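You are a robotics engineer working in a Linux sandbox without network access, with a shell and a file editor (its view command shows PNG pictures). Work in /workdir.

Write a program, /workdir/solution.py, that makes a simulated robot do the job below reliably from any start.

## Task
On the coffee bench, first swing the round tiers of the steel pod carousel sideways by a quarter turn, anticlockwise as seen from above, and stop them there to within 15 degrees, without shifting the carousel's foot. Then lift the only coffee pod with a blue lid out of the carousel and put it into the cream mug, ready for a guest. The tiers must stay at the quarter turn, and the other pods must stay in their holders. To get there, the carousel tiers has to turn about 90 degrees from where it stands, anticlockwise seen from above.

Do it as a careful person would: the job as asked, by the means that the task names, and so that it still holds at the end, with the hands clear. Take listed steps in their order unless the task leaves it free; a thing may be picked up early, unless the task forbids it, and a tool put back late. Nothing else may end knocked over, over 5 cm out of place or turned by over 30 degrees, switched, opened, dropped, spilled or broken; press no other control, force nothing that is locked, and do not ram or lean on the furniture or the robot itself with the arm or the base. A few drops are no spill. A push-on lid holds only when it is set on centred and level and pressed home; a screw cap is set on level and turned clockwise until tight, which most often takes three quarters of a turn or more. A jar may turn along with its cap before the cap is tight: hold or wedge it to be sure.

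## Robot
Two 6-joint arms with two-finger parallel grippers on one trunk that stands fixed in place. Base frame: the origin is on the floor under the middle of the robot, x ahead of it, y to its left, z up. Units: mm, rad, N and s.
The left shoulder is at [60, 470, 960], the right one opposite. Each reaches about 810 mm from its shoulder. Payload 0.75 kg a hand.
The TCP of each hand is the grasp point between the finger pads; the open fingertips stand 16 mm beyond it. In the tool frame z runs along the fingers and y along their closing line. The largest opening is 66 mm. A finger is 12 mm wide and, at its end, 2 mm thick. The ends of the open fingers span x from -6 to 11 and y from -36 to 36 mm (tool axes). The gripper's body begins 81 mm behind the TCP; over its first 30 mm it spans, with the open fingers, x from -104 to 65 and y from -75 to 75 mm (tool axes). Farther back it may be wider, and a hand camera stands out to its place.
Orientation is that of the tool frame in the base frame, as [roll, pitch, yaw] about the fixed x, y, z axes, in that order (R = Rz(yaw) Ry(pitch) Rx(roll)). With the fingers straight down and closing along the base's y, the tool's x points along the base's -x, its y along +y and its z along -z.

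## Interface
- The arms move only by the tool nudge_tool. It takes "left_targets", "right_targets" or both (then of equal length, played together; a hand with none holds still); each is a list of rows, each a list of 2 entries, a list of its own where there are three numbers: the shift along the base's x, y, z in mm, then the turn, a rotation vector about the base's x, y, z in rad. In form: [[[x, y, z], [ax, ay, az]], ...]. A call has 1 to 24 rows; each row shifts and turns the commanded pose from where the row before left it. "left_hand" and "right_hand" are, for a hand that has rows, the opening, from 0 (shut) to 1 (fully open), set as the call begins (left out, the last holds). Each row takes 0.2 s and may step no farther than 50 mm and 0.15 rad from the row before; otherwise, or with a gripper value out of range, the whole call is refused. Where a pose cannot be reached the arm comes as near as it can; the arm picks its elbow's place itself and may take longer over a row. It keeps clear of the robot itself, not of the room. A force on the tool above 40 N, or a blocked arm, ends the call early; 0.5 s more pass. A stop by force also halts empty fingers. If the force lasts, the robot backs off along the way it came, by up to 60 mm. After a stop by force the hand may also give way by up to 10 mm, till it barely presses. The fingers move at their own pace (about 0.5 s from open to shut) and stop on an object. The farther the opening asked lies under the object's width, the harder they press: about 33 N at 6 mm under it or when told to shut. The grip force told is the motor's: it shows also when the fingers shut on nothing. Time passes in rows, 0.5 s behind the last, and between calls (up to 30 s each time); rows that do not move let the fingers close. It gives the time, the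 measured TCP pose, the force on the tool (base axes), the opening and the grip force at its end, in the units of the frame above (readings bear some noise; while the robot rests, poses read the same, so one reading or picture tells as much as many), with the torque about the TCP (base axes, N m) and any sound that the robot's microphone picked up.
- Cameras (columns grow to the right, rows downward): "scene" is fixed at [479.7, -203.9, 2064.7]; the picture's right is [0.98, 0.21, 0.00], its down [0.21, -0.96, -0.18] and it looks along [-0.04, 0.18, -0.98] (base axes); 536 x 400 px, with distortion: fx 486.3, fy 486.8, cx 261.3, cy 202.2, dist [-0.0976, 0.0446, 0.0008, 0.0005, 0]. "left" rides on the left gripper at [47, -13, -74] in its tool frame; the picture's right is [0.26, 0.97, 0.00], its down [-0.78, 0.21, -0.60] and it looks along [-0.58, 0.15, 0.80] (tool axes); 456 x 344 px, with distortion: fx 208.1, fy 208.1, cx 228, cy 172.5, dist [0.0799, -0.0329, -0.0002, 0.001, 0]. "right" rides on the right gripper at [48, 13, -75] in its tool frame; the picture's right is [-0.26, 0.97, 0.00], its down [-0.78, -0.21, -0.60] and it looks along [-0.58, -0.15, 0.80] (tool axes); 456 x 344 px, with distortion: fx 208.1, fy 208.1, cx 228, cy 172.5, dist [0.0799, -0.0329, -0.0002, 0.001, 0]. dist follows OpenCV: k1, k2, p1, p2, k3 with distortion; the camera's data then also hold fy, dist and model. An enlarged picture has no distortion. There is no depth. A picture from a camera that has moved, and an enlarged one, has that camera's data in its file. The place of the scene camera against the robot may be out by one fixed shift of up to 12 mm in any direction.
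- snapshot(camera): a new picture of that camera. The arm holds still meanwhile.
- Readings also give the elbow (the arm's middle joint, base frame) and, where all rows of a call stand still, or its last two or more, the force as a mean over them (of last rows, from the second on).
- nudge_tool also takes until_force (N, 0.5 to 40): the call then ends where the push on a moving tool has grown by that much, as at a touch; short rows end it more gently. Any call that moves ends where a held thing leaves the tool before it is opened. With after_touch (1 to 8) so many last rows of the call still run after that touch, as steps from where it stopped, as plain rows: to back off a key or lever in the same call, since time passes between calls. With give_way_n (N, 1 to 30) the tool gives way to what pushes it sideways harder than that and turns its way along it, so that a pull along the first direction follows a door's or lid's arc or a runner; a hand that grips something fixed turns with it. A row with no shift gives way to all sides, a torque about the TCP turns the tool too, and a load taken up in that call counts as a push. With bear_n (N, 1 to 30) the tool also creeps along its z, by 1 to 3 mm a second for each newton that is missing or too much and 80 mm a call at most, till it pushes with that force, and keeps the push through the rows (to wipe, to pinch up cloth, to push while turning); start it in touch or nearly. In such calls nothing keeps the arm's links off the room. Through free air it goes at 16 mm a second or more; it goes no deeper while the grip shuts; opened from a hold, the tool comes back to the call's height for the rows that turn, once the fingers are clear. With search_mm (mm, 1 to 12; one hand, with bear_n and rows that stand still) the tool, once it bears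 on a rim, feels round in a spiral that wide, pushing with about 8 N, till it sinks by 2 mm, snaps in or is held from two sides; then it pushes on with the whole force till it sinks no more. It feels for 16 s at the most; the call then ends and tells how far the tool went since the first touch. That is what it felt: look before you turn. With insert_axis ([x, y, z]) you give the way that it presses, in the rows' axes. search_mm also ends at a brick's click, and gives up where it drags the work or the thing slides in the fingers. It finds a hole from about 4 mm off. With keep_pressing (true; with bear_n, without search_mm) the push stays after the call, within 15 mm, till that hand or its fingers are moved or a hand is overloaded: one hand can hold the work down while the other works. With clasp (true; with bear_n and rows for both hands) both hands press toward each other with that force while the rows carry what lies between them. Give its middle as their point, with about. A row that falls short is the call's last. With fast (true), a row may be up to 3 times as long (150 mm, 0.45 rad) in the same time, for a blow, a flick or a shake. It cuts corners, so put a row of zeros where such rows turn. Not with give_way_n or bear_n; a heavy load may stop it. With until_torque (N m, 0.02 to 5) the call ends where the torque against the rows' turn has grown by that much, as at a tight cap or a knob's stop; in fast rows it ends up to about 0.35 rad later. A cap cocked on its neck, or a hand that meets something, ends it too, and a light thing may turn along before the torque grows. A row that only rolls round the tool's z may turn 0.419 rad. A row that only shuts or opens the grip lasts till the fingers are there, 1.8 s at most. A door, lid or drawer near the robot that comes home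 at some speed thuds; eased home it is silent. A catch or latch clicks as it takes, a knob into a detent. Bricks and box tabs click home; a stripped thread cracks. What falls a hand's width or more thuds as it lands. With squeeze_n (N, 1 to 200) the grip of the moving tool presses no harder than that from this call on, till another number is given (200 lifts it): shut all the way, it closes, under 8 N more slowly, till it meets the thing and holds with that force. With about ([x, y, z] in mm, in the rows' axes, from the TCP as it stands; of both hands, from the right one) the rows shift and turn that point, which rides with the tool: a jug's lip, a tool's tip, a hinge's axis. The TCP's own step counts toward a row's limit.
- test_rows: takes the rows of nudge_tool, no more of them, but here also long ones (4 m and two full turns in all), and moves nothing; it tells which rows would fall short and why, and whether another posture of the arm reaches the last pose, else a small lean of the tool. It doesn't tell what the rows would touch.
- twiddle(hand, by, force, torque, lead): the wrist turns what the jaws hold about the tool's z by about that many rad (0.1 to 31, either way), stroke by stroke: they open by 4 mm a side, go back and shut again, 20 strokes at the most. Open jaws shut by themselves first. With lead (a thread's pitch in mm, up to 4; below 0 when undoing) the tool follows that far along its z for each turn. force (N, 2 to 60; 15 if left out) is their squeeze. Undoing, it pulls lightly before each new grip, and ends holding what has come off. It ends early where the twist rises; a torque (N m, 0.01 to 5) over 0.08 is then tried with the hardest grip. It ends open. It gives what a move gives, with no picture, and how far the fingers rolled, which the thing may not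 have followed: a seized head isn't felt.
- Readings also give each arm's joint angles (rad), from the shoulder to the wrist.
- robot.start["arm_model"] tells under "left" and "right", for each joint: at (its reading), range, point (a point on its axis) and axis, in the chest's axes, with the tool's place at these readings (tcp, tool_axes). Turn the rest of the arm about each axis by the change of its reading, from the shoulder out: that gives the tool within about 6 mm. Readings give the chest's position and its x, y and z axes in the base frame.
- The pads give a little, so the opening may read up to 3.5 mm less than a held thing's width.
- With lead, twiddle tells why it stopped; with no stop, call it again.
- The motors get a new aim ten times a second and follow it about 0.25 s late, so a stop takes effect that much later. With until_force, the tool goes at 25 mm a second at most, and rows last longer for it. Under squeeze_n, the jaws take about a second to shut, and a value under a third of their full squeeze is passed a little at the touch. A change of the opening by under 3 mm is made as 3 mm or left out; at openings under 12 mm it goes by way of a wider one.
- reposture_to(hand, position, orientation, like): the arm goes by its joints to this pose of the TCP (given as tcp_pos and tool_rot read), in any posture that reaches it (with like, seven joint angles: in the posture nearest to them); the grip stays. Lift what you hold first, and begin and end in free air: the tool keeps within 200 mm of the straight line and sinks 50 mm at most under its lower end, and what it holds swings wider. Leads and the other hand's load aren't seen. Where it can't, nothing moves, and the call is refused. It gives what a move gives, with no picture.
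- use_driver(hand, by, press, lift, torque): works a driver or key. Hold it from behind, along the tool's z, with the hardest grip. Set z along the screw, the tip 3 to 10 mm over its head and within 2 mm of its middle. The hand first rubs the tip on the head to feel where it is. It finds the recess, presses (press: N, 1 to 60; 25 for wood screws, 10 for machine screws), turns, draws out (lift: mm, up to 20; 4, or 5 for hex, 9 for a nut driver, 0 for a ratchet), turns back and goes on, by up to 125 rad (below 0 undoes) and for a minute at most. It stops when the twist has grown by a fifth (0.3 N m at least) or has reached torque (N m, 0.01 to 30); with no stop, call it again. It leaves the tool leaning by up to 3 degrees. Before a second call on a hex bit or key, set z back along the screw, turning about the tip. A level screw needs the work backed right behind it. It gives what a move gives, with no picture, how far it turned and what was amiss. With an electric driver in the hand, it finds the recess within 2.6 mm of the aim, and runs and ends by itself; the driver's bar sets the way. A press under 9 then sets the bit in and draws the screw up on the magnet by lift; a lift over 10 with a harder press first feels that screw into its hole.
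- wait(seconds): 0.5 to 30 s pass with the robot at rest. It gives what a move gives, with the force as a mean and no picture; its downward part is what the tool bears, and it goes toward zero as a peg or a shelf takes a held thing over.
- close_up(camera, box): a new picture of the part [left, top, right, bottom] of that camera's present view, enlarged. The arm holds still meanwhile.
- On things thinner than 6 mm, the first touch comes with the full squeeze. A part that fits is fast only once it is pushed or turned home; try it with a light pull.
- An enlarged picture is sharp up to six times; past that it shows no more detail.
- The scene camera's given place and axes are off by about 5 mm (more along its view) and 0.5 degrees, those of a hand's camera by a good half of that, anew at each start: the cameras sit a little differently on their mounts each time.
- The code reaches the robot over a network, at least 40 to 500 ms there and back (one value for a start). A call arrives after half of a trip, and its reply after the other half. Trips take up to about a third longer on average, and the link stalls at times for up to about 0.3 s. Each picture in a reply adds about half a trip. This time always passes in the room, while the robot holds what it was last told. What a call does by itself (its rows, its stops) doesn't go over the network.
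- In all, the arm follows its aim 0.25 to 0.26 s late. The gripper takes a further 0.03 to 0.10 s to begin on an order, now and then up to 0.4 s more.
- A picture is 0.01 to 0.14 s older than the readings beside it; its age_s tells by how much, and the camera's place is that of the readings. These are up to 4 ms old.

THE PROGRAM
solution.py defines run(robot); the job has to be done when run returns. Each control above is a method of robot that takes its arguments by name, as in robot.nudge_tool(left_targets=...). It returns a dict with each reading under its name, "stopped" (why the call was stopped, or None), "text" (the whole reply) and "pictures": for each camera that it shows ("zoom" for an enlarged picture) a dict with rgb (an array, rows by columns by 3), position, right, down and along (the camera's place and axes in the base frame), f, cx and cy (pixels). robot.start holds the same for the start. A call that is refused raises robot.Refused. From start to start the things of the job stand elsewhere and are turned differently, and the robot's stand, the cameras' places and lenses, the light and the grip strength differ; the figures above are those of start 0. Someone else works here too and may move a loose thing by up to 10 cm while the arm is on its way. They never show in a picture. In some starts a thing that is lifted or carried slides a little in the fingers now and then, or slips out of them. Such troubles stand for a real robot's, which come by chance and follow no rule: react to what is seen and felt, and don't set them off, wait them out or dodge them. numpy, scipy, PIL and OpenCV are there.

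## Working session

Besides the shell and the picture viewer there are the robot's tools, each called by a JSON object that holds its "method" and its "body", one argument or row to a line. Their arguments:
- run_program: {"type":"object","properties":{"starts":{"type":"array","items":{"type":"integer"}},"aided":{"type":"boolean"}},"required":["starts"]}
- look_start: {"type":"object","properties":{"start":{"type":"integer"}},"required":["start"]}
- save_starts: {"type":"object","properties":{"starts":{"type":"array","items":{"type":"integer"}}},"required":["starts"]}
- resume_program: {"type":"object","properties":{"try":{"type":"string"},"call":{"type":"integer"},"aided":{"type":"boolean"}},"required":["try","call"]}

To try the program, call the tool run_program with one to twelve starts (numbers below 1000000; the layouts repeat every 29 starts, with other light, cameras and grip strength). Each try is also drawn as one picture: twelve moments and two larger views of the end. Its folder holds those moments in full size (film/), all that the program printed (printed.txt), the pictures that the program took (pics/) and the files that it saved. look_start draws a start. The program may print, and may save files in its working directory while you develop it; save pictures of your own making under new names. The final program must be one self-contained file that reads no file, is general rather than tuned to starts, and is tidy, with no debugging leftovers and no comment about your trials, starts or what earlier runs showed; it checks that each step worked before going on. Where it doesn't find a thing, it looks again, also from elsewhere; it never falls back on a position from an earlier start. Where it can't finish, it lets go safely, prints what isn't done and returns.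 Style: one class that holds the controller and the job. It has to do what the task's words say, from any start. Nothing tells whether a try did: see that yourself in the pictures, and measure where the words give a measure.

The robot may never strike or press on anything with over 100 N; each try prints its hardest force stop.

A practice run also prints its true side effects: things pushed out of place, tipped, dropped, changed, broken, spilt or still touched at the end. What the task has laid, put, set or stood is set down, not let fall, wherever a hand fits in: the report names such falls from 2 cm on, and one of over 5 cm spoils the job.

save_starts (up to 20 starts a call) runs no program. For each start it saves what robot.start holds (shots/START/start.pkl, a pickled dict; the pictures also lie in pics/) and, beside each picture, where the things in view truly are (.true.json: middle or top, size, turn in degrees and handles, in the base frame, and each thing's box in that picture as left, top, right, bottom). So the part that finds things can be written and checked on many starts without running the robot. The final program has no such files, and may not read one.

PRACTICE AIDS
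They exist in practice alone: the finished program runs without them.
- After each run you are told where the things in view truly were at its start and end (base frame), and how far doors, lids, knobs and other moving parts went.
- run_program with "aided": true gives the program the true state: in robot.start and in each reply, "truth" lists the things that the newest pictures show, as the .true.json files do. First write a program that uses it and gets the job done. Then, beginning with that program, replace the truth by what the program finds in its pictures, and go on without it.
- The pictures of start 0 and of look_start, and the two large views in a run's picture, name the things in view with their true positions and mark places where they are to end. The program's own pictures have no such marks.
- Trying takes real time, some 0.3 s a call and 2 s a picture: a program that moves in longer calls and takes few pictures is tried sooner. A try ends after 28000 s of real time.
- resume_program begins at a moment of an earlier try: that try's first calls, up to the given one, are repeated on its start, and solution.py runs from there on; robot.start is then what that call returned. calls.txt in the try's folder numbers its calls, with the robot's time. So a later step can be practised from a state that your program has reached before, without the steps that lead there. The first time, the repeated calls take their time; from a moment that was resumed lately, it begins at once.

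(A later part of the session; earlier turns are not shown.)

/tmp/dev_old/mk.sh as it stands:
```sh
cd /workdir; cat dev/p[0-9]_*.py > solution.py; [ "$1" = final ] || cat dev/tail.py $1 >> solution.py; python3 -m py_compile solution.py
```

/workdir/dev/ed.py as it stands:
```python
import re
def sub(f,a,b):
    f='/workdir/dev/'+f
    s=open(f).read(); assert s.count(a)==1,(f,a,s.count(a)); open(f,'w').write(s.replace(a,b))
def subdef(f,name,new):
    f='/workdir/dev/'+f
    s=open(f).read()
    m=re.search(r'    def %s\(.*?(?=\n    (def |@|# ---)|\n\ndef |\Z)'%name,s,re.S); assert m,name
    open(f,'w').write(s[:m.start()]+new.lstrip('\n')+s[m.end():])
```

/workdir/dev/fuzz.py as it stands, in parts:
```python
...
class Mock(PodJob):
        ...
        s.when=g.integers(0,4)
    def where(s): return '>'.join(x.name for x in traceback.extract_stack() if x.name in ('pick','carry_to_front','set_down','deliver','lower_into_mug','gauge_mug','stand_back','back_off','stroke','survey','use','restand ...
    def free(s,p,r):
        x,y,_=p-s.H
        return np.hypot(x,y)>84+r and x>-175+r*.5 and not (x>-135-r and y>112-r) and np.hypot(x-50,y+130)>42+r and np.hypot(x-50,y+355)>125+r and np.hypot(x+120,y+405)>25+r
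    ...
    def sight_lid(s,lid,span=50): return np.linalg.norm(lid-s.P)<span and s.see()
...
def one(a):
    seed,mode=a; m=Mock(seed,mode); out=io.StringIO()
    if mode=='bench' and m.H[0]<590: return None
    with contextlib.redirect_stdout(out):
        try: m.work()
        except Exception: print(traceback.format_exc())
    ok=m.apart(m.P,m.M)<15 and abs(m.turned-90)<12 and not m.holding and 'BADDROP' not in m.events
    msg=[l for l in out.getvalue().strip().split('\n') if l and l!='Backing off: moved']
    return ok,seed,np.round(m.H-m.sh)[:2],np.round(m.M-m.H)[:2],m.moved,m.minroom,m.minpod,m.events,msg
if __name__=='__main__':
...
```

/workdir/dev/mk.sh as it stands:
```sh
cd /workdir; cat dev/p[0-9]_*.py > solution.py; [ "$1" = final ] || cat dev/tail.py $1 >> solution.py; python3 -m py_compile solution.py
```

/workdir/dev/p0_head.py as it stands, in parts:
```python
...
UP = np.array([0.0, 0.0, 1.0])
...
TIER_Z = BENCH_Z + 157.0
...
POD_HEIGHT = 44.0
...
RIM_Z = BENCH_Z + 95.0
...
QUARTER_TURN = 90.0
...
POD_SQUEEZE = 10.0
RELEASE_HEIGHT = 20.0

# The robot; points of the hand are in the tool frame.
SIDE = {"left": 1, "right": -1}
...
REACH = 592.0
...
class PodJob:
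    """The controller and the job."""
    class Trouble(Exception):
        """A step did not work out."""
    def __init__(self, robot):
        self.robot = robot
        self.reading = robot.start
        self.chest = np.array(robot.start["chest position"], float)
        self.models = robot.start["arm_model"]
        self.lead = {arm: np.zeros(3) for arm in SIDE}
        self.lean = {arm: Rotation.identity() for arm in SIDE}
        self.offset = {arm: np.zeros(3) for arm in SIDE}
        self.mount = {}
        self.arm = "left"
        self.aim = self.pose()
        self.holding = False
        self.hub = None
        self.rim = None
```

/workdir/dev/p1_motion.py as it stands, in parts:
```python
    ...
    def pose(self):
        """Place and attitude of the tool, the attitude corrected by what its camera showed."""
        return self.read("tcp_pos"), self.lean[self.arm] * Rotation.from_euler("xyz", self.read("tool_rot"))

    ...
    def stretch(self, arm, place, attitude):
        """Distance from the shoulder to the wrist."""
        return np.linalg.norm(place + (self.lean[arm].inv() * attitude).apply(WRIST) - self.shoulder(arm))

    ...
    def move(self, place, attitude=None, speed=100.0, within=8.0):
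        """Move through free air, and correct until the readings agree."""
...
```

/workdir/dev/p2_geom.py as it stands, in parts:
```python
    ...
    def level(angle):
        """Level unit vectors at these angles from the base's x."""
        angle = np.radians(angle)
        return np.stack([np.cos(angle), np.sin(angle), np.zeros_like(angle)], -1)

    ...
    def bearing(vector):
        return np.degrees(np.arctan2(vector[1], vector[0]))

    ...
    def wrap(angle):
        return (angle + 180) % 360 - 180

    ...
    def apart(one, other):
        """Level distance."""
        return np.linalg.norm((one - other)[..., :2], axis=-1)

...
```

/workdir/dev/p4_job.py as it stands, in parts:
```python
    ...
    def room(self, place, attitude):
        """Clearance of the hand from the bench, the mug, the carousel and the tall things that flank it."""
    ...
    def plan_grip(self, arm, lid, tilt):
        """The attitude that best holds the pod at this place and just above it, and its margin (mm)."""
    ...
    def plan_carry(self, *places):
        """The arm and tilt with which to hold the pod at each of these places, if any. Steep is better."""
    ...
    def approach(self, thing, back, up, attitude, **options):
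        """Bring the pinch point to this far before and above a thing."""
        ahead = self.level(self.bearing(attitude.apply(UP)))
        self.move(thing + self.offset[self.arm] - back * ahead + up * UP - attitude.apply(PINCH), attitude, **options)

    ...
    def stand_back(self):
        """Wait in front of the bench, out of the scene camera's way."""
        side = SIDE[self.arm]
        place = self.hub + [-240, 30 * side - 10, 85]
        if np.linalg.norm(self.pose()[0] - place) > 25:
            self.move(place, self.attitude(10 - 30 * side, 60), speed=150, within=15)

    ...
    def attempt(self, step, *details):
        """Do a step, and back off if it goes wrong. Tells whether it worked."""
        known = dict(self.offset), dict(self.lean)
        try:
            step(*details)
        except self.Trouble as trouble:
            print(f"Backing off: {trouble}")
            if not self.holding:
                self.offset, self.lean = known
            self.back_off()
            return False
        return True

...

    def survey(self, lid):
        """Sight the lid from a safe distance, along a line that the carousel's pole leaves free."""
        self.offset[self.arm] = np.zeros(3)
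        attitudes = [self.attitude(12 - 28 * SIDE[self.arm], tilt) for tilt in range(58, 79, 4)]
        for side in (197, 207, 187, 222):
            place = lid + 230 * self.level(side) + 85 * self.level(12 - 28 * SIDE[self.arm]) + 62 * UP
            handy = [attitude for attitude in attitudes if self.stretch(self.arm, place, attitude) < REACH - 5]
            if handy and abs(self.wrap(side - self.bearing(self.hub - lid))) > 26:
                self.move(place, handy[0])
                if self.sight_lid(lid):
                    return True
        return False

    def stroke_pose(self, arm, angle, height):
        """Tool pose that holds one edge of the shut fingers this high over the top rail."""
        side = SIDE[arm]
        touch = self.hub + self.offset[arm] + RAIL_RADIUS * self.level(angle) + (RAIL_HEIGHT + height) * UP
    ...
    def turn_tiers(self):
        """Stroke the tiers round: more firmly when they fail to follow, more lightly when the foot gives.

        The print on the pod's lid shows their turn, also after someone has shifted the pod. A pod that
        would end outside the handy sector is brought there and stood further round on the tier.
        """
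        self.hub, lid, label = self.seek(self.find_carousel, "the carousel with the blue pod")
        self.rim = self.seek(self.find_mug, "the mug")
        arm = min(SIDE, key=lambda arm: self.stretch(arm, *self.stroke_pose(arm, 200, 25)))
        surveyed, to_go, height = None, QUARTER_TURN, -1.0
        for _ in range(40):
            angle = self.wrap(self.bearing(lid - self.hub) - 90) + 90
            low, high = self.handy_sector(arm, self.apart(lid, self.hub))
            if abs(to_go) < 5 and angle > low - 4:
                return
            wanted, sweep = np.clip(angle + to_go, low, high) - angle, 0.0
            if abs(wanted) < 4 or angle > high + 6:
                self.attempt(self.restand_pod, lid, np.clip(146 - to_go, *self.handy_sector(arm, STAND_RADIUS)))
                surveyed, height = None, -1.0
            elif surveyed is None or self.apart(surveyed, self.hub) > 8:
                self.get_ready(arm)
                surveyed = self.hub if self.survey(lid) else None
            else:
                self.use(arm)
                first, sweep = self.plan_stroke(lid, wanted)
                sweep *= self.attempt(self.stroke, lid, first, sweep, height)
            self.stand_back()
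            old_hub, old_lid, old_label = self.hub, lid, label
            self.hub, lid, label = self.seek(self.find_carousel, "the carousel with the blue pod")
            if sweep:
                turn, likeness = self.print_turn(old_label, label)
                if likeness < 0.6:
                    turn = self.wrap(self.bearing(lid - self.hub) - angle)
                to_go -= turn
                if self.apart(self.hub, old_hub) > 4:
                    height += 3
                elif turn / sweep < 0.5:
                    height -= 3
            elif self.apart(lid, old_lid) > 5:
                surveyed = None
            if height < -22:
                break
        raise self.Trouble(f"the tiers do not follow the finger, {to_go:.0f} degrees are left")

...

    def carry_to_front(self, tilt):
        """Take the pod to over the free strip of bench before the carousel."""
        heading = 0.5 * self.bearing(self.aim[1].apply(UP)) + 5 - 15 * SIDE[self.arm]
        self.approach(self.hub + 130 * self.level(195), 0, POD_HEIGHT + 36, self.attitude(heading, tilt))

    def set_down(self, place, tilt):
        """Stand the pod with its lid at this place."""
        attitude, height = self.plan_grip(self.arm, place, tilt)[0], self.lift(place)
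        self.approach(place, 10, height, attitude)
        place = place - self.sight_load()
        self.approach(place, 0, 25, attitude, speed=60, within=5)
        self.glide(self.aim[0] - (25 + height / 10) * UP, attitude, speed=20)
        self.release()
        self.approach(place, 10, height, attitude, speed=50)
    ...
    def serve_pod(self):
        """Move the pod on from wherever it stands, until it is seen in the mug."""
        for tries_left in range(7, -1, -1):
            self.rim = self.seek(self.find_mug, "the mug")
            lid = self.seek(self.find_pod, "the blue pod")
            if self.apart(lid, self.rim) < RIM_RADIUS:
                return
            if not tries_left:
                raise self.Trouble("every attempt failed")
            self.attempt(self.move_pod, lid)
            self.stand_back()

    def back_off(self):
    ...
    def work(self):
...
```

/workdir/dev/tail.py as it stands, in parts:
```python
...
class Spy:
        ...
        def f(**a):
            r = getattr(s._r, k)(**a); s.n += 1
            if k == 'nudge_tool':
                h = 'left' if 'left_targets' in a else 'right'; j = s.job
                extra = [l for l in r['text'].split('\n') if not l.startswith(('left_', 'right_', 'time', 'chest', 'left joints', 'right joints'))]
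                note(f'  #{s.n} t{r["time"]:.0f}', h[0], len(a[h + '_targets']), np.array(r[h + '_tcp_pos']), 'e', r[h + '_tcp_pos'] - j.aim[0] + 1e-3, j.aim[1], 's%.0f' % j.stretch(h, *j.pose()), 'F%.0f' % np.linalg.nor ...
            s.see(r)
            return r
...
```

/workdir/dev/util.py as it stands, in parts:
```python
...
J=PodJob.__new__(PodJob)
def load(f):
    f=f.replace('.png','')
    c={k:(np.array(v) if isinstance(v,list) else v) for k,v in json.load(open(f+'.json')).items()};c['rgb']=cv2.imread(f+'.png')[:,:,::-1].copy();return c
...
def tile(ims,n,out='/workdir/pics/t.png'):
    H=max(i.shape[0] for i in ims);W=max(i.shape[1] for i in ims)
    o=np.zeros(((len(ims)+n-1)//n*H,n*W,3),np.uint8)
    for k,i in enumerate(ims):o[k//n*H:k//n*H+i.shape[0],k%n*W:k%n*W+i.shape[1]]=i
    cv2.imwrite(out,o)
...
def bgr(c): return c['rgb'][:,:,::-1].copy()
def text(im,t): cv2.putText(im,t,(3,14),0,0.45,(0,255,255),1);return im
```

```bash
cd /workdir && cp -r dev dev_bak_023 && python3 - <<'E'
import sys; sys.path.insert(0,'dev')
from ed import *
subdef('p4_job.py','carry_to_front','''
    def carry_to_front(self, tilt):
        """Take the pod to over the free strip of bench before the carousel, the hand headed so that it reaches."""
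        side, offset = SIDE[self.arm], self.offset[self.arm]
        place = self.hub + 130 * self.level(195)
        place[2] = np.clip(self.aim[0][2] - offset[2], RIM_Z + POD_HEIGHT + 25, TIER_Z + POD_HEIGHT + 36)
        heading = 0.5 * self.bearing(self.aim[1].apply(UP)) + 5 - 15 * side
        for turn in range(0, 60, 3):
            attitude = self.attitude(heading - side * turn, tilt)
            if self.stretch(self.arm, place + offset, attitude) < REACH - 8:
                break
        self.approach(place, 0, 0, attitude)
''')
sub('p0_head.py','''        self.rim = None
''','''        self.rim = None
        self.to_go = QUARTER_TURN
''')
sub('p4_job.py','surveyed, to_go, height = None, QUARTER_TURN, -1.0','surveyed, height = None, -1.0')
sub('p4_job.py','if abs(to_go) < 5 and angle > low - 4:','if abs(self.to_go) < 5 and angle > low - 4:')
sub('p4_job.py','np.clip(angle + to_go, low, high)','np.clip(angle + self.to_go, low, high)')
sub('p4_job.py','np.clip(146 - to_go,','np.clip(146 - self.to_go,')
sub('p4_job.py','                to_go -= turn','                self.to_go -= turn')
sub('p4_job.py','{to_go:.0f}','{self.to_go:.0f}')
sub('p4_job.py','for side in (197, 207, 187, 222):','for side in (197, 207, 187, 224):')
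sub('p4_job.py','''            self.attempt(self.move_pod, lid)
            self.stand_back()
''','''            if lid[2] > TIER_Z and not self.plan_carry(lid)[0]:
                self.turn_tiers()
            else:
                self.attempt(self.move_pod, lid)
                self.stand_back()
''')
E
sed -i 's/msg=\[l for l in out.getvalue().strip().split(.\\n.) if l and l!=.Backing off: moved.\]/msg=list(dict.fromkeys(l.replace("Backing off: ","").replace("the blue pod into the mug","")[:60] for l in out.getvalue().strip().split("\\n") if l and l!="Backing off: moved"))/; s/m.events,msg$/"".join(e[-1] for e in m.events),msg/' dev/fuzz.py
export OMP_NUM_THREADS=1 OPENBLAS_NUM_THREADS=1; python3 dev/fuzz.py none 60 400 12| cut -c1-250; python3 dev/fuzz.py bench 0 300 14| cut -c1-250; python3 dev/fuzz.py tier 0 120 14| cut -c1-250; python3 dev/fuzz.py mug 0 200 14| cut -c1-250
```

```text
none 340 of 340 flagged 0
False 3 [620.  15.] [-138. -130.] pod -> [-108.  -40. -113.] (15, 'pick') (16, 'carry_to_front') l ['neither hand can get at the pod', 'Not done:  (every attempt failed)']
False 16 [620.  15.] [-111. -153.] pod -> [-102.  -79. -113.] (13, 'pick') (16, 'carry_to_front') l ['neither hand can get at the pod', 'Not done:  (every attempt failed)']
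False 50 [620. 115.] [ -97. -208.] pod -> [ -60.  -95. -113.] (26, 'pick') (16, 'carry_to_front') l ['neither hand can get at the pod', 'Not done:  (every attempt failed)']
False 124 [620. 115.] [-100. -173.] pod -> [ -85.  -93. -113.] (25, 'pick') (16, 'carry_to_front') l ['neither hand can get at the pod', 'Not done:  (every attempt failed)']
False 151 [620.  65.] [-130. -145.] pod -> [-125.  -74. -113.] (22, 'pick') (16, 'carry_to_front') l ['neither hand can get at the pod', 'Not done:  (every attempt failed)']
False 257 [620. 115.] [ -96. -208.] pod -> [ -66. -118. -113.] (24, 'set_down') (16, 'carry_to_front') l ['neither hand can get at the pod', 'Not done:  (every attempt failed)']
bench 76 of 82 flagged 6
False 0 [620. 115.] [-109. -170.] pod -> [ -9. -45.  44.] (15, 'back_off') (99, '')  ['neither hand can get at the pod', 'Not done: the quarter turn of the tiers and  (the tiers do n']
False 5 [620.  65.] [-125. -201.] pod -> [ 21. -33.  44.] (9, 'restand_pod>pick') (16, 'restand_pod>set_down') llllllllllll ['Not done:  (the tiers do not follow the finger, -41 degrees ']
False 6 [520. 115.] [-144. -241.] pod -> [ -3. -49.  44.] (37, 'stand_back') (99, '')  ['Not done:  (every attempt failed)']
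False 10 [570.  65.] [-130. -141.] pod -> [ -7. -35.  44.] (36, 'stand_back') (99, '')  ['Not done:  (every attempt failed)']
False 28 [570.  65.] [ -88. -160.] pod -> [-26. -34.  44.] (15, 'back_off') (99, '')  ['the left arm cannot reach [ 446.   21. 1188.]', 'Not done: the quarter turn of the tiers and  (the tiers do n']
False 36 [520.  65.] [ -88. -166.] pod -> [50. 23. 44.] (22, 'stand_back') (99, '')  ['Not done: the quarter turn of the tiers and  (the tiers do n']
False 40 [570.  65.] [-110. -185.] pod -> [38.  3. 44.] (31, 'gauge_mug>inspect') (99, '')  ['Not done:  (the tiers do not follow the finger, 2 degrees ar']
False 41 [570. 115.] [-101. -244.] pod -> [ 10. -31.  44.] (4, 'restand_pod>pick') (16, 'restand_pod>set_down') llllllllllll ['Not done:  (the tiers do not follow the finger, -19 degrees ']
False 45 [620.  65.] [-118. -140.] pod -> [37.  8. 44.] (15, 'back_off') (99, '')  ['Not done: the quarter turn of the tiers and  (the tiers do n']
False 47 [570. 115.] [-116. -132.] pod -> [49. 30. 44.] (37, 'stand_back') (99, '')  ['Not done:  (the tiers do not follow the finger, 4 degrees ar']
False 49 [520.  65.] [-113. -172.] pod -> [37.  2. 44.] (20, 'back_off') (99, '')  ['Not done: the quarter turn of the tiers and  (the tiers do n']
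False 55 [570. 115.] [-137. -174.] pod -> [-18. -36.  44.] (21, 'back_off') (99, '')  ['neither hand can get at the pod', 'Not done: the quarter turn of the tiers and  (the tiers do n']
False 58 [570.  65.] [-121. -151.] pod -> [  9. -45.  44.] (10, 'restand_pod>pick') (16, 'restand_pod>set_down') llllllllllll ['Not done:  (the tiers do not follow the finger, -34 degrees ']
False 61 [570.  65.] [-101. -148.] pod -> [42. 17. 44.] (38, 'stand_back') (99, '')  ['Not done:  (the tiers do not follow the finger, 1 degrees ar']
tier 95 of 120 flagged 25
True 5 [620.  65.] [-154. -259.] mug -> [-154. -259.  -62.] (-18, 'pick>inspect') (16, 'carry_to_front') lr []
True 108 [570. 115.] [-103. -289.] mug -> [-103. -289.  -62.] (16, 'pick') (16, 'deliver>lower_into_mug') lrr ['the right arm cannot reach [ 435.   71. 1091.]']
mug 200 of 200 flagged 2
```

```bash
cd /workdir && diff <(cat dev_bak_023/p[0-9]_*.py) <(cat dev/p[0-9]_*.py); ls runs | tail -2
```

```text
71a72
>         self.to_go = QUARTER_TURN
684c685
<         for side in (197, 207, 187, 222):
---
>         for side in (197, 207, 187, 224):
750c751
<         surveyed, to_go, height = None, QUARTER_TURN, -1.0
---
>         surveyed, height = None, -1.0
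754c755
<             if abs(to_go) < 5 and angle > low - 4:
---
>             if abs(self.to_go) < 5 and angle > low - 4:
756c757
<             wanted, sweep = np.clip(angle + to_go, low, high) - angle, 0.0
---
>             wanted, sweep = np.clip(angle + self.to_go, low, high) - angle, 0.0
758c759
<                 self.attempt(self.restand_pod, lid, np.clip(146 - to_go, *self.handy_sector(arm, STAND_RADIUS)))
---
>                 self.attempt(self.restand_pod, lid, np.clip(146 - self.to_go, *self.handy_sector(arm, STAND_RADIUS)))
774c775
<                 to_go -= turn
---
>                 self.to_go -= turn
783c784
<         raise self.Trouble(f"the tiers do not follow the finger, {to_go:.0f} degrees are left")
---
>         raise self.Trouble(f"the tiers do not follow the finger, {self.to_go:.0f} degrees are left")
814,816c815,824
<         """Take the pod to over the free strip of bench before the carousel."""
<         heading = 0.5 * self.bearing(self.aim[1].apply(UP)) + 5 - 15 * SIDE[self.arm]
<         self.approach(self.hub + 130 * self.level(195), 0, POD_HEIGHT + 36, self.attitude(heading, tilt))
---
>         """Take the pod to over the free strip of bench before the carousel, the hand headed so that it reaches."""
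>         side, offset = SIDE[self.arm], self.offset[self.arm]
>         place = self.hub + 130 * self.level(195)
>         place[2] = np.clip(self.aim[0][2] - offset[2], RIM_Z + POD_HEIGHT + 25, TIER_Z + POD_HEIGHT + 36)
>         heading = 0.5 * self.bearing(self.aim[1].apply(UP)) + 5 - 15 * side
>         for turn in range(0, 60, 3):
>             attitude = self.attitude(heading - side * turn, tilt)
>             if self.stretch(self.arm, place + offset, attitude) < REACH - 8:
>                 break
>         self.approach(place, 0, 0, attitude)
882,883c890,894
<             self.attempt(self.move_pod, lid)
<             self.stand_back()
---
>             if lid[2] > TIER_Z and not self.plan_carry(lid)[0]:
>                 self.turn_tiers()
>             else:
>                 self.attempt(self.move_pod, lid)
>                 self.stand_back()
023_start784408
023_start854115
```

```bash
cd /workdir && python3 - <<'E'
import sys; sys.path.insert(0,'dev')
from ed import *
subdef('p4_job.py','survey','''
    def survey(self, lid):
        """Sight the lid from a safe distance, at best along a line that the carousel's pole leaves free."""
        self.offset[self.arm] = np.zeros(3)
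        heading, pole = 12 - 28 * SIDE[self.arm], self.bearing(self.hub - lid)
        attitudes = [self.attitude(heading, tilt) for tilt in range(58, 79, 4)]
        for side in sorted((197, 207, 187, 222), key=lambda side: -min(abs(self.wrap(side - pole)), 26)):
            place = lid + 230 * self.level(side) + 85 * self.level(heading) + 62 * UP
            handy = [attitude for attitude in attitudes
                     if self.stretch(self.arm, place, attitude) < REACH - 5 and self.room(place, attitude) > 15]
            if handy:
                self.move(place, handy[0])
                if self.sight_lid(lid):
                    return True
        return False
''')
sub('p4_job.py','for _ in range(40):','for _ in range(60):')
E
export OMP_NUM_THREADS=1 OPENBLAS_NUM_THREADS=1; timeout 560 python3 dev/fuzz.py tier 0 160 30| cut -c1-220
```

```text
False 0 [620. 115.] [-109. -170.] pod -> [ -9. -45.  44.] (15, 'back_off') (99, '')  ['neither hand can get at the pod', 'Not done: the quarter turn of the tiers and  (the tiers do n']
False 6 [520. 115.] [-144. -241.] pod -> [ -3. -49.  44.] (37, 'stand_back') (99, '')  ['Not done:  (every attempt failed)']
False 10 [570.  65.] [-130. -141.] pod -> [ -7. -35.  44.] (36, 'stand_back') (99, '')  ['Not done:  (every attempt failed)']
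False 28 [570.  65.] [ -88. -160.] pod -> [-26. -34.  44.] (15, 'back_off') (99, '')  ['the left arm cannot reach [ 446.   21. 1188.]', 'Not done: the quarter turn of the tiers and  (the tiers do n']
False 55 [570. 115.] [-137. -174.] pod -> [-18. -36.  44.] (21, 'back_off') (99, '')  ['neither hand can get at the pod', 'Not done: the quarter turn of the tiers and  (the tiers do n']
False 78 [620.  65.] [ -91. -161.] pod -> [ -7. -44.  44.] (35, 'gauge_mug>inspect') (99, '')  ['Not done:  (every attempt failed)']
False 94 [570.  65.] [ -88. -160.] pod -> [ -4. -44.  44.] (36, 'gauge_mug>inspect') (99, '')  ['Not done:  (every attempt failed)']
False 98 [620.  65.] [-125. -201.] pod -> [ -1. -54.  44.] (36, 'stand_back') (99, '')  ['Not done:  (every attempt failed)']
False 115 [570. 115.] [-113. -209.] pod -> [-12. -35.  44.] (37, 'stand_back') (99, '')  ['Not done:  (every attempt failed)']
False 129 [570.  65.] [-139. -130.] pod -> [ -5. -49.  44.] (38, 'stand_back') (99, '')  ['Not done:  (every attempt failed)']
False 143 [620.  65.] [ -87. -162.] pod -> [ -3. -39.  44.] (38, 'stand_back') (99, '')  ['Not done:  (every attempt failed)']
False 156 [570.  65.] [-110. -185.] pod -> [-21. -31.  44.] (15, 'back_off') (99, '')  ['neither hand can get at the pod', 'Not done: the quarter turn of the tiers and  (the tiers do n']
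tier 148 of 160 flagged 12
```

```bash
cd /workdir && python3 - <<'E'
import sys; sys.path.insert(0,'dev')
from ed import *
sub('p0_head.py','''        self.to_go = QUARTER_TURN
''','''        self.to_go = QUARTER_TURN
        self.setbacks = 0
''')
sub('p0_head.py','''RELEASE_HEIGHT = 20.0
''','''RELEASE_HEIGHT = 20.0
MOST_SETBACKS = 8
''')
sub('p4_job.py','''        except self.Trouble as trouble:
            print(f"Backing off: {trouble}")
''','''        except self.Trouble as trouble:
            self.setbacks += 1
            if self.setbacks >= MOST_SETBACKS:
                raise
            print(f"Backing off: {trouble}")
''')
sub('p4_job.py','''raise self.Trouble("every attempt failed")''','''raise self.Trouble("no hand gets the pod there")''')
E
cat > dev/x_serve.py <<'E'

def skip_turn(self):
    self.hub = np.array([625.7, 10.7, 1087.0]); self.to_go = 0
PodJob.turn_tiers = skip_turn
E
sh dev/mk.sh dev/x_serve.py; sed -n 112,118p runs/023_start312011/calls.txt | cut -c1-120
```

```text
112 157.0 s close_up
113 158.0 s nudge_tool
114 159.8 s nudge_tool
115 161.4 s nudge_tool
116 161.5 s snapshot
117 162.1 s close_up
118 162.3 s snapshot
```

{"method": "resume_program", "body": {
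  "try": "023_start312011",
  "call": 115
}}

```text
start 312011: the program ran to its end; ended at 275 s after 79 calls; force stops 0; side effects: none; picture: runs/024_start312011/film.png
truly, at the start (base frame, mm): carousel tiers middle [620.0, 15.0, 1019.0], turned to 0.0 degrees (shut 0.0, open 360.0); coffee pod middle [650.0, 61.0, 1109.0], turned -30.0 degrees; mug middle [490.0, -137.0, 977.0], turned 178.0 degrees; toaster cancel button middle [510.0, -565.0, 968.0], slid to -0.0 (shut 0.0, open 2.0); brass weight middle [500.0, -390.0, 955.0], turned -90.0 degrees; toaster browning dial middle [507.0, -625.0, 968.0], turned to 100.0 degrees (shut 0.0, open 250.0); sugar packet dish middle [550.0, 385.0, 960.0], turned -90.0 degrees; sugar packet middle [550.0, 385.0, 948.0], turned -82.0 degrees; toaster lever middle [615.0, -595.0, 1053.0], slid to -0.0 (shut 0.0, open 76.0); brewer lid middle [569.0, 215.0, 1205.0], turned to -0.0 degrees (shut 0.0, open 80.0); toaster middle [632.0, -595.0, 1025.0], turned -90.0 degrees; painted glass bowl middle [670.0, -340.0, 993.0], turned -90.0 degrees
truly, at the end (base frame, mm): carousel tiers middle [620.0, 15.0, 1019.0], turned to 88.8 degrees (shut 0.0, open 360.0); coffee pod middle [507.0, -140.0, 959.0], turned 46.0 degrees; mug middle [490.0, -137.0, 977.0], turned 178.0 degrees; large cup button middle [513.0, 170.0, 1158.0], slid to -0.0 (shut 0.0, open 3.0); coffee pod middle [591.0, -32.0, 977.0], turned -121.0 degrees; coffee pod middle [594.0, 63.0, 977.0], turned 119.0 degrees; syrup pump middle [654.0, -115.0, 1276.0], slid to -0.0 (shut 0.0, open 20.0); brewer lid middle [569.0, 215.0, 1205.0], turned to -0.0 degrees (shut 0.0, open 80.0); coffee pod middle [646.0, -33.0, 977.0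], turned -61.0 degrees; syrup bottle middle [670.0, -115.0, 1077.0], turned -90.0 degrees; pod carousel middle [620.0, 15.0, 1037.0], turned -90.0 degrees; coffee pod middle [649.0, 62.0, 977.0], turned 59.0 degrees; coffee pod middle [675.0, 14.0, 977.0], turned -1.0 degrees; pod coffee brewer middle [640.0, 215.0, 1076.0], turned -90.0 degrees; sugar packet dish middle [550.0, 385.0, 960.0], turned -90.0 degrees; sugar packet middle [550.0, 385.0, 948.0], turned -82.0 degrees
truly, parts that move: carousel tiers turns from 0 (shut) to 360 (open) degrees: 0 at the start, 0 to 88.8 on the way, 88.8 at the end; toaster cancel button slides from 0 (shut) to 2 (open) mm: -0 at the start, -0 to -0 on the way, -0 at the end; toaster browning dial turns from 0 (shut) to 250 (open) degrees: 100 at the start, 100 to 100 on the way, 100 at the end; toaster lever slides from 0 (shut) to 76 (open) mm: -0 at the start, -0 to -0 on the way, -0 at the end; brewer lid turns from 0 (shut) to 80 (open) degrees: -0 at the start, -0 to -0 on the way, -0 at the end; syrup pump slides from 0 (shut) to 20 (open) mm: -0 at the start, -0 to -0 on the way, -0 at the end; large cup button slides from 0 (shut) to 3 (open) mm: -0 at the start, -0 to -0 on the way, -0 at the end
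```

```bash
cd /workdir && grep -v "fit_label\|find_label\|check_unm" runs/024_start312011/log.txt | cut -c1-130 | sed -n '1,4p;18,80p'
```

```text
#2 find_mug -> [513.8 -143.0 1025.0] 0.59
#4 find_pod -> [535.7 99.4 974.0]
#4 plan_delivery -> (left 66 False)
STEP use left
  #21 t187 l 14 [530.8 105.5 1079.3] e [3.6 -1.8 -1.2] h24/t66/r-0 s540 F9 w46.7/9 
  #22 t189 l 5 [480.5 84.7 1077.7] e [-1.0 -2.3 -2.8] h24/t66/r-0 s573 F30 w46.7/9 
  #23 t191 l 7 [489.2 -11.9 1092.0] e [-2.3 2.7 1.5] h-4/t66/r0 s565 F21 w46.7/9 
STEP set_down [495.7 10.7 974.0] 60
  #24 t192 l 2 [479.2 18.3 1078.9] e [2.0 -2.4 -1.7] h-9/t60/r0 s575 F27 w46.7/9 
#25 sight_load -> [-5.4 0.8 -0.0]
  #26 t198 l 8 [489.9 23.2 1001.3] e [-2.6 4.9 5.7] h-9/t60/r-0 s541 F7 w46.7/8 
  #27 t199 l 3 [493.2 19.7 992.8] e [0.7 1.4 -2.8] h-9/t60/r0 s514 F21 w46.7/9 
  #28 t202 l 9 [494.2 18.3 973.3] e [1.7 -0.0 13.7] h-9/t60/r0 s517 F12 w46.5/8 
STEP release
  #29 t204 l 1 [494.0 18.1 973.0] e [1.5 -0.2 13.4] h-9/t60/r0 s509 F9 w57.4/0 
  #30 t206 l 11 [482.4 17.9 1060.9] e [-0.2 -2.0 -19.7] h-9/t60/r0 s509 F9 w57.4/0 
  #31 t208 l 5 [482.2 17.7 1079.1] e [-0.4 -2.2 -1.5] h-9/t60/r-0 s540 F8 w57.4/0 
  #32 t210 l 5 [387.9 31.7 1179.6] e [2.2 1.0 7.6] h-20/t60/r0 s544 F16 w57.4/0 
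#34 find_mug -> [513.8 -143.0 1025.0] 0.61
#36 find_pod -> [495.0 12.2 974.0]
#36 plan_delivery -> (right 66 True)
STEP use right
  #37 t214 l 12 [259.5 473.1 1192.9] e [-0.5 3.3 12.8] h-0/t20/r-0 s523 F9 w57.4/0 
  #38 t215 r 1 [257.0 -477.5 1204.4] e [-0.099 0.001 0.001] h-1/t23/r1 s445 F1 w65.9/0 
  #39 t219 r 16 [387.7 -29.6 1160.0] e [2.0 -0.3 -12.0] h40/t60/r-0 s445 F17 w65.9/0 
STEP gauge_mug 66
  #40 t221 r 10 [424.0 -207.9 1095.4] e [-0.1 0.2 4.8] h36/t55/r0 s493 F15 w65.9/0 
#42 calibrate_mount -> cam
#43 sight_mug -> True 0.53 change [-7.0 9.7 -3.8] lean [3.0 1.0 0.0]
  #44 t229 r 5 [484.8 -150.9 1060.6] e [-0.9 -2.4 -6.1] h36/t66/r0 s377 F14 w65.9/0 
  #45 t230 r 3 [485.6 -147.0 1065.2] e [-0.1 1.5 -1.5] h36/t66/r0 s398 F9 w65.9/0 
#46 sight_mug -> True 0.48 change [0.8 -1.9 0.9] lean [3.0 1.0 0.0]
  #47 t232 r 4 [450.7 -175.2 1118.5] e [0.5 1.6 5.9] h36/t66/r0 s401 F14 w65.9/0 
  #48 t234 r 6 [386.6 -29.5 1167.6] e [0.9 -0.2 -4.4] h40/t60/r0 s389 F18 w65.9/0 
STEP pick [495.0 12.2 974.0] 66
  #49 t237 r 9 [390.2 13.7 1027.3] e [-2.8 -1.4 -2.3] h3/t64/r-0 s497 F21 w65.9/0 
#50 sight_lid -> True offset [-2.9 8.0 1.5] lean [2.9 1.4 -0.0]
  #52 t238 r 4 [453.7 16.9 1014.7] e [-2.5 -1.5 -3.2] h3/t66/r-0 s523 F22 w65.9/0 
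#53 sight_lid -> True offset [-3.8 7.0 1.4] lean [2.9 1.2 -0.0]
  #55 t240 r 4 [470.3 18.6 991.2] e [2.0 0.5 -0.6] h3/t66/r0 s544 F8 w65.9/0 
  #56 t242 r 7 [489.6 18.7 976.0] e [-0.652 -0.516 0.205] h3/t66/r-0 s545 F24 w65.9/0 
  #57 t244 r 1 [491.0 19.9 977.3] e [0.7 0.7 1.5] h3/t66/r-0 s551 F9 w46.5/8 
  #59 t249 r 14 [492.8 21.3 1088.1] e [2.5 2.1 2.3] h3/t66/r0 s551 F12 w46.5/8 
  #60 t250 r 5 [439.6 18.6 1081.5] e [-0.7 2.0 -4.3] h3/t66/r0 s583 F28 w46.5/8 
  #61 t252 r 5 [497.3 -17.0 1098.4] e [1.8 -0.8 2.6] h22/t66/r-0 s559 F22 w46.5/8 
STEP deliver 66 [-6.2 7.9 -2.8]
  #62 t255 r 10 [430.9 -189.1 1131.6] e [-3.1 -0.5 9.0] h36/t66/r0 s521 F15 w46.5/8 
  #63 t256 r 4 [435.5 -192.3 1122.5] e [1.5 -3.7 -0.1] h36/t66/r-0 s381 F7 w46.5/8 
#65 find_mug -> [513.8 -143.0 1025.0] 0.59
#66 sight_load -> [-1.8 -2.0 -0.0]
  #67 t262 r 8 [506.8 -132.8 1080.5] e [-1.8 0.9 -6.1] h36/t66/r0 s377 F16 w46.5/8 
  #68 t264 r 3 [509.6 -131.3 1087.1] e [1.0 2.4 0.5] h36/t66/r-0 s432 F8 w46.5/9 
  #69 t266 r 7 [508.2 -134.5 1056.9] e [-0.4 -0.8 1.3] h36/t66/r0 s435 F5 w46.5/8 
#70 sight_mug -> True 0.35 change [-0.850 -0.174 0.276] lean [2.9 1.2 -0.0]
  #71 t268 r 4 [508.8 -135.1 1044.4] e [1.1 -1.2 1.5] h36/t66/r0 s419 F3 w46.5/8 
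STEP release
  #72 t269 r 1 [508.3 -135.1 1043.5] e [0.6 -1.2 0.6] h36/t66/r0 s415 F2 w57.6/0 
  #73 t270 r 5 [502.5 -135.4 1075.1] e [-1.2 1.4 -2.8] h36/t66/r0 s414 F8 w57.6/0 
  #74 t272 r 4 [452.7 -173.2 1118.3] e [1.6 1.8 5.4] h36/t66/r0 s422 F14 w57.6/0 
  #75 t274 r 6 [386.1 -30.5 1167.0] e [0.4 -1.2 -5.0] h40/t60/r-0 s393 F18 w57.6/0 
#77 find_mug -> [513.8 -143.0 1025.0] 0.59
#79 find_pod -> [512.7 -145.3 974.0]
```

View /workdir/runs/024_start312011/film.png

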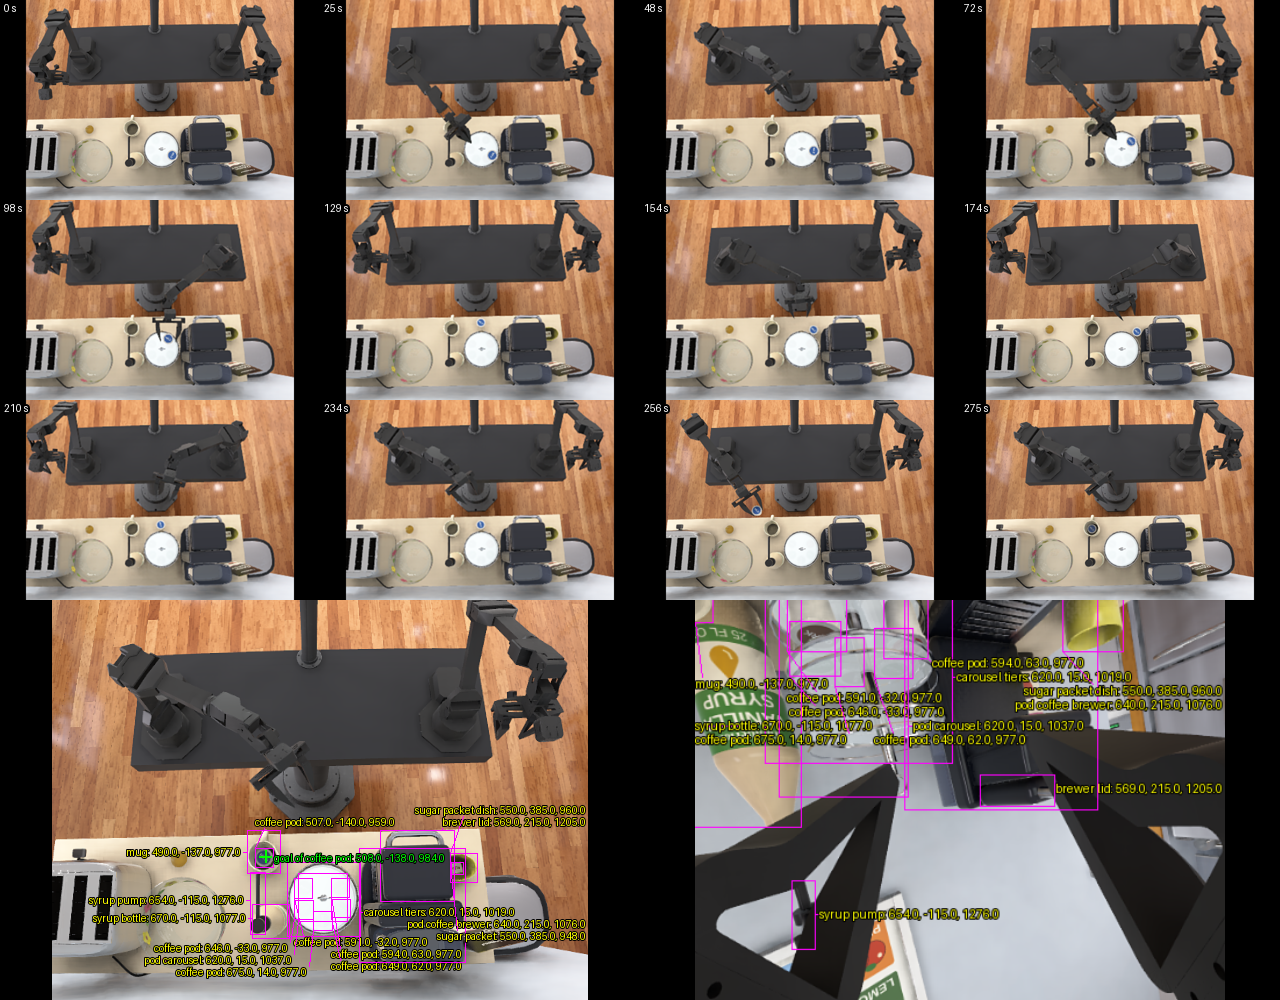

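```bash
cd /workdir && grep -v "fit_label\|find_label\|check_unm" runs/023_start482573/log.txt | cut -c1-130 | tail -22; python3 - <<'E'
import sys; sys.path.insert(0,'dev')
from util import *
fs=sorted(glob.glob('runs/023_start482573/*_enlarge_*.pkl'))[-4:]
tile([text(bgr(pickle.load(open(f,'rb'))['cam']),f[-24:]) for f in fs[:2]+fs[3:]],3)
E
```

```text
#75 sight_lid -> True offset [8.1 16.3 -12.4] lean [2.8 -4.8 -0.0]
  #77 t106 l 4 [459.0 60.6 1136.1] e [-0.6 -0.7 1.0] h3/t62/r-0 s560 F8 w66.1/0 
  #78 t109 l 8 [481.8 63.4 1118.8] e [0.199 0.909 -0.266] h3/t62/r-0 s552 F16 w66.1/0 
  #79 t111 l 1 [482.4 62.8 1116.9] e [0.8 0.3 -2.2] h3/t62/r-0 s553 F8 w46.8/8 
  #81 t114 l 6 [483.1 62.2 1156.9] e [1.5 -0.3 -0.2] h3/t62/r-0 s553 F29 w46.8/8 
  #82 t116 l 5 [432.9 57.3 1154.2] e [1.2 -2.6 -2.9] h3/t62/r0 s573 F28 w46.8/9 
  #83 t117 l 4 [399.0 2.5 1157.9] e [-2.0 4.4 2.8] h-8/t62/r-0 s555 F25 w46.8/8 
STEP deliver 62 [16.1 16.5 -4.0]
  #84 t119 l 8 [348.8 -52.5 1117.4] e [0.5 -2.1 -4.1] h-42/t62/r0 s561 F23 w46.8/8 
#86 find_mug -> [399.8 -127.8 1025.0] 0.42
#87 sight_load -> [-0.000 -0.250 -0.000]
  #88 t126 l 7 [412.8 -108.8 1083.0] e [-2.4 1.6 -2.5] h-42/t62/r0 s505 F26 w46.8/8 
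  #89 t128 l 6 [415.9 -108.3 1055.9] e [0.7 2.1 1.4] h-42/t62/r0 s556 F8 w46.8/8 
#90 sight_mug -> True 0.26 change [0.8 -1.7 -0.1] lean [2.8 -4.8 -0.0]
  #91 t130 l 4 [417.0 -112.2 1040.9] e [1.0 -0.0 -0.5] h-42/t62/r-0 s549 F7 w46.8/8 
STEP release
  #92 t131 l 1 [416.4 -111.9 1038.6] e [0.4 0.3 -2.8] h-42/t62/r-0 s546 F7 w56.8/0 
  #93 t133 l 5 [413.5 -113.2 1073.2] e [1.2 -4.4 -3.2] h-42/t62/r0 s545 F9 w56.8/0 
  #94 t134 l 4 [363.6 -65.5 1118.8] e [-0.4 -0.2 7.4] h-42/t62/r0 s556 F24 w56.8/0 
  #95 t136 l 5 [278.0 34.3 1175.9] e [-1.3 -1.1 3.9] h-20/t60/r0 s517 F14 w56.8/0 
#97 find_mug -> [400.0 -127.8 1025.0] 0.51
#99 find_pod -> [400.0 -127.8 981.0]
```

View /workdir/pics/t.png

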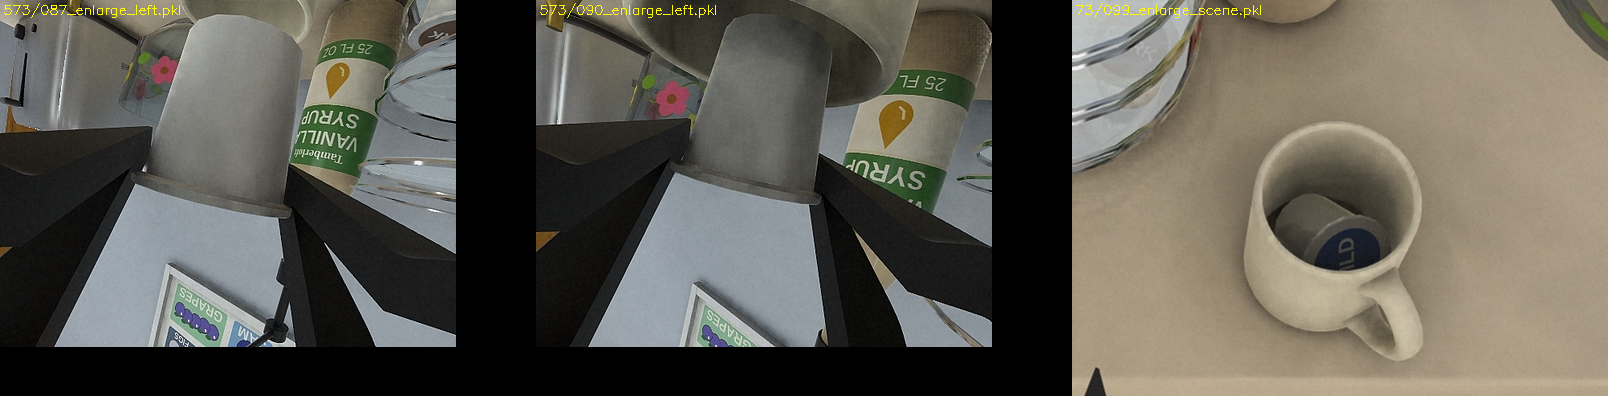

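```bash
cd /workdir && export OMP_NUM_THREADS=1 OPENBLAS_NUM_THREADS=1; python3 dev/fuzz.py none 400 900 8| cut -c1-220; python3 dev/fuzz.py mug 200 400 8| cut -c1-220; sh dev/mk.sh; python3 -c "print([29*k+l for k,l in zip((3101,7207,11003,15511,19001,23456,27011,30303),(0,0,19,3,8,17,1,10))])"
```

```text
True 511 [620. 115.] [-124. -232.] None (-20, 'pick>inspect') (13, 'deliver>lower_into_mug') lr []
True 651 [620.  15.] [ -94. -130.] None (7, 'back_off') (3, 'back_off') lr ['the left arm cannot reach [ 573.   45. 1173.]']
True 861 [620. 115.] [-135. -252.] None (-32, 'pick>inspect') (16, 'carry_to_front') lr []
True 891 [620. 115.] [-141. -249.] None (-37, 'pick>inspect') (14, 'deliver>lower_into_mug') lr []
none 500 of 500 flagged 4
False 244 [620.  15.] [-137.  -51.] mug -> [-137.  -51.  -62.] (-4, 'stand_back') (-12, 'set_down') lP ['neither hand can get at the pod', 'Not done:  (no hand gets the pod there)']
True 314 [570. 115.] [-103. -280.] mug -> [-103. -280.  -62.] (23, 'pick') (13, 'deliver>lower_into_mug') lrr ['the right arm cannot reach [ 440.   68. 1091.]']
True 328 [520. 115.] [-144. -268.] mug -> [-144. -268.  -62.] (-3, 'pick>inspect') (16, 'carry_to_front') lr []
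mug 199 of 200 flagged 3
[89929, 209003, 319106, 449822, 551037, 680241, 783320, 878797]
```

```bash
cd /workdir && cat > dev/fz1.py <<'E'
from fuzz import *
import fuzz
def f(R): z=R.apply(UP); return 'h%.0f t%.0f'%(J.bearing(z),np.degrees(np.arccos(-z[2])))
o=PodJob.approach
def ap(s,thing,back,up,att,**k):
    o(s,thing,back,up,att,**k); q=s.pose()[0]-s.offset[s.arm]
    print('  ',s.arm[0],s.where(),np.round(q-s.H+TIER_Z*UP),f(att),'room %.0f'%s.room(q,att),'s %.0f'%s.stretch(s.arm,*s.pose()))
PodJob.approach=ap
for k in sys.argv[2:]:
    m=Mock(int(k),sys.argv[1]); print(k,m.H,m.M-m.H); m.work()
E
python3 dev/fz1.py none 891 511 | grep -v " l " | cut -c1-120; python3 - <<'E'
import sys; sys.path.insert(0,'/workdir/dev')
from fuzz import *
m=Mock(891,'none'); m.hub=m.H; m.rim=m.M
for a in range(180,241,10):
    p=m.hub+130*m.level(a)+(974-TIER_Z)*UP
    print(a,round(m.apart(p,m.rim)),[[round(m.plan_grip(arm,p,t)[1]) for t in (50,54,62,70,78)] for arm in SIDE])
print([[round(m.plan_grip(arm,m.rim+20*UP,t)[1]) for t in (50,54,62,70,78)] for arm in SIDE])
E
```

```text
891 [ 617.92  124.52 1087.  ] [-140.65 -248.91  -62.  ]
   r gauge_mug>inspect [-227. -319. 1091.] h39 t55 room 159 s 363
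   r gauge_mug>inspect [-161. -265. 1070.] h39 t66 room 121 s 372
   r gauge_mug [-196. -294. 1115.] h39 t66 room 166 s 363
   r pick>inspect [-138. -141. 1032.] h75 t64 room 85 s 481
   r pick>inspect [-123.  -83. 1016.] h75 t66 room -6 s 521
   r pick [-120.  -71.  990.] h75 t66 room 7 s 525
   r pick [-114.  -50.  974.] h75 t66 room 25 s 540
   r pick [-114.  -50. 1084.] h75 t66 room 33 s 569
   r pick [-127.  -98. 1084.] h75 t66 room 74 s 531
   r carry_to_front [-126.  -34. 1094.] h58 t66 room 49 s 557
   r deliver [-211. -306. 1125.] h39 t66 room 176 s 355
   r deliver>lower_into_mug [-135. -244. 1089.] h39 t66 room 125 s 412
   r deliver>lower_into_mug [-135. -244. 1058.] h39 t66 room 109 s 397
   r deliver>lower_into_mug [-135. -244. 1045.] h39 t66 room 96 s 394
   r deliver>lower_into_mug [-139. -247. 1080.] h39 t66 room 129 s 405
   r deliver>lower_into_mug [-189. -288. 1115.] h39 t66 room 166 s 371
511 [ 613.96  112.76 1087.  ] [-123.65 -231.78  -62.  ]
   r gauge_mug>inspect [-210. -302. 1091.] h39 t55 room 159 s 373
   r gauge_mug>inspect [-144. -248. 1070.] h39 t66 room 121 s 399
   r gauge_mug [-179. -276. 1115.] h39 t66 room 166 s 389
   r pick>inspect [-153. -109. 1032.] h69 t64 room 87 s 488
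   r pick>inspect [-131.  -53. 1016.] h69 t66 room 4 s 533
   r pick [-127.  -41.  990.] h69 t66 room -4 s 536
   r pick [-119.  -20.  974.] h69 t66 room 18 s 553
   r pick [-119.  -20. 1084.] h69 t66 room 20 s 582
   r pick [-137.  -67. 1084.] h69 t66 room 67 s 540
   r carry_to_front [-126.  -34. 1094.] h55 t66 room 52 s 563
   r deliver [-194. -289. 1125.] h39 t66 room 176 s 379
   r deliver>lower_into_mug [-119. -228. 1089.] h39 t66 room 109 s 439
   r deliver>lower_into_mug [-119. -228. 1058.] h39 t66 room 109 s 425
   r deliver>lower_into_mug [-119. -228. 1045.] h39 t66 room 96 s 419
   r deliver>lower_into_mug [-123. -231. 1080.] h39 t66 room 113 s 430
   r deliver>lower_into_mug [-173. -272. 1115.] h39 t66 room 164 s 395
180 249 [[26, 26, 19, 7, -5], [-40, -28, -5, 7, -5]]
190 227 [[26, 26, 19, 7, -5], [-24, -12, 11, 7, -5]]
200 205 [[26, 26, 19, 7, -5], [-12, 0, 10, 7, -5]]
210 186 [[26, 26, 19, 7, -5], [-6, -4, 1, 5, -5]]
220 170 [[19, 20, 19, 7, -5], [-12, -12, -9, -5, -5]]
230 160 [[4, 5, 8, 7, -5], [-21, -20, -18, -14, -9]]
240 156 [[-11, -10, -8, -6, -5], [-26, -25, -23, -19, -13]]
[[-34, -22, 1, 20, 25], [26, 26, 27, 27, 27]]
```

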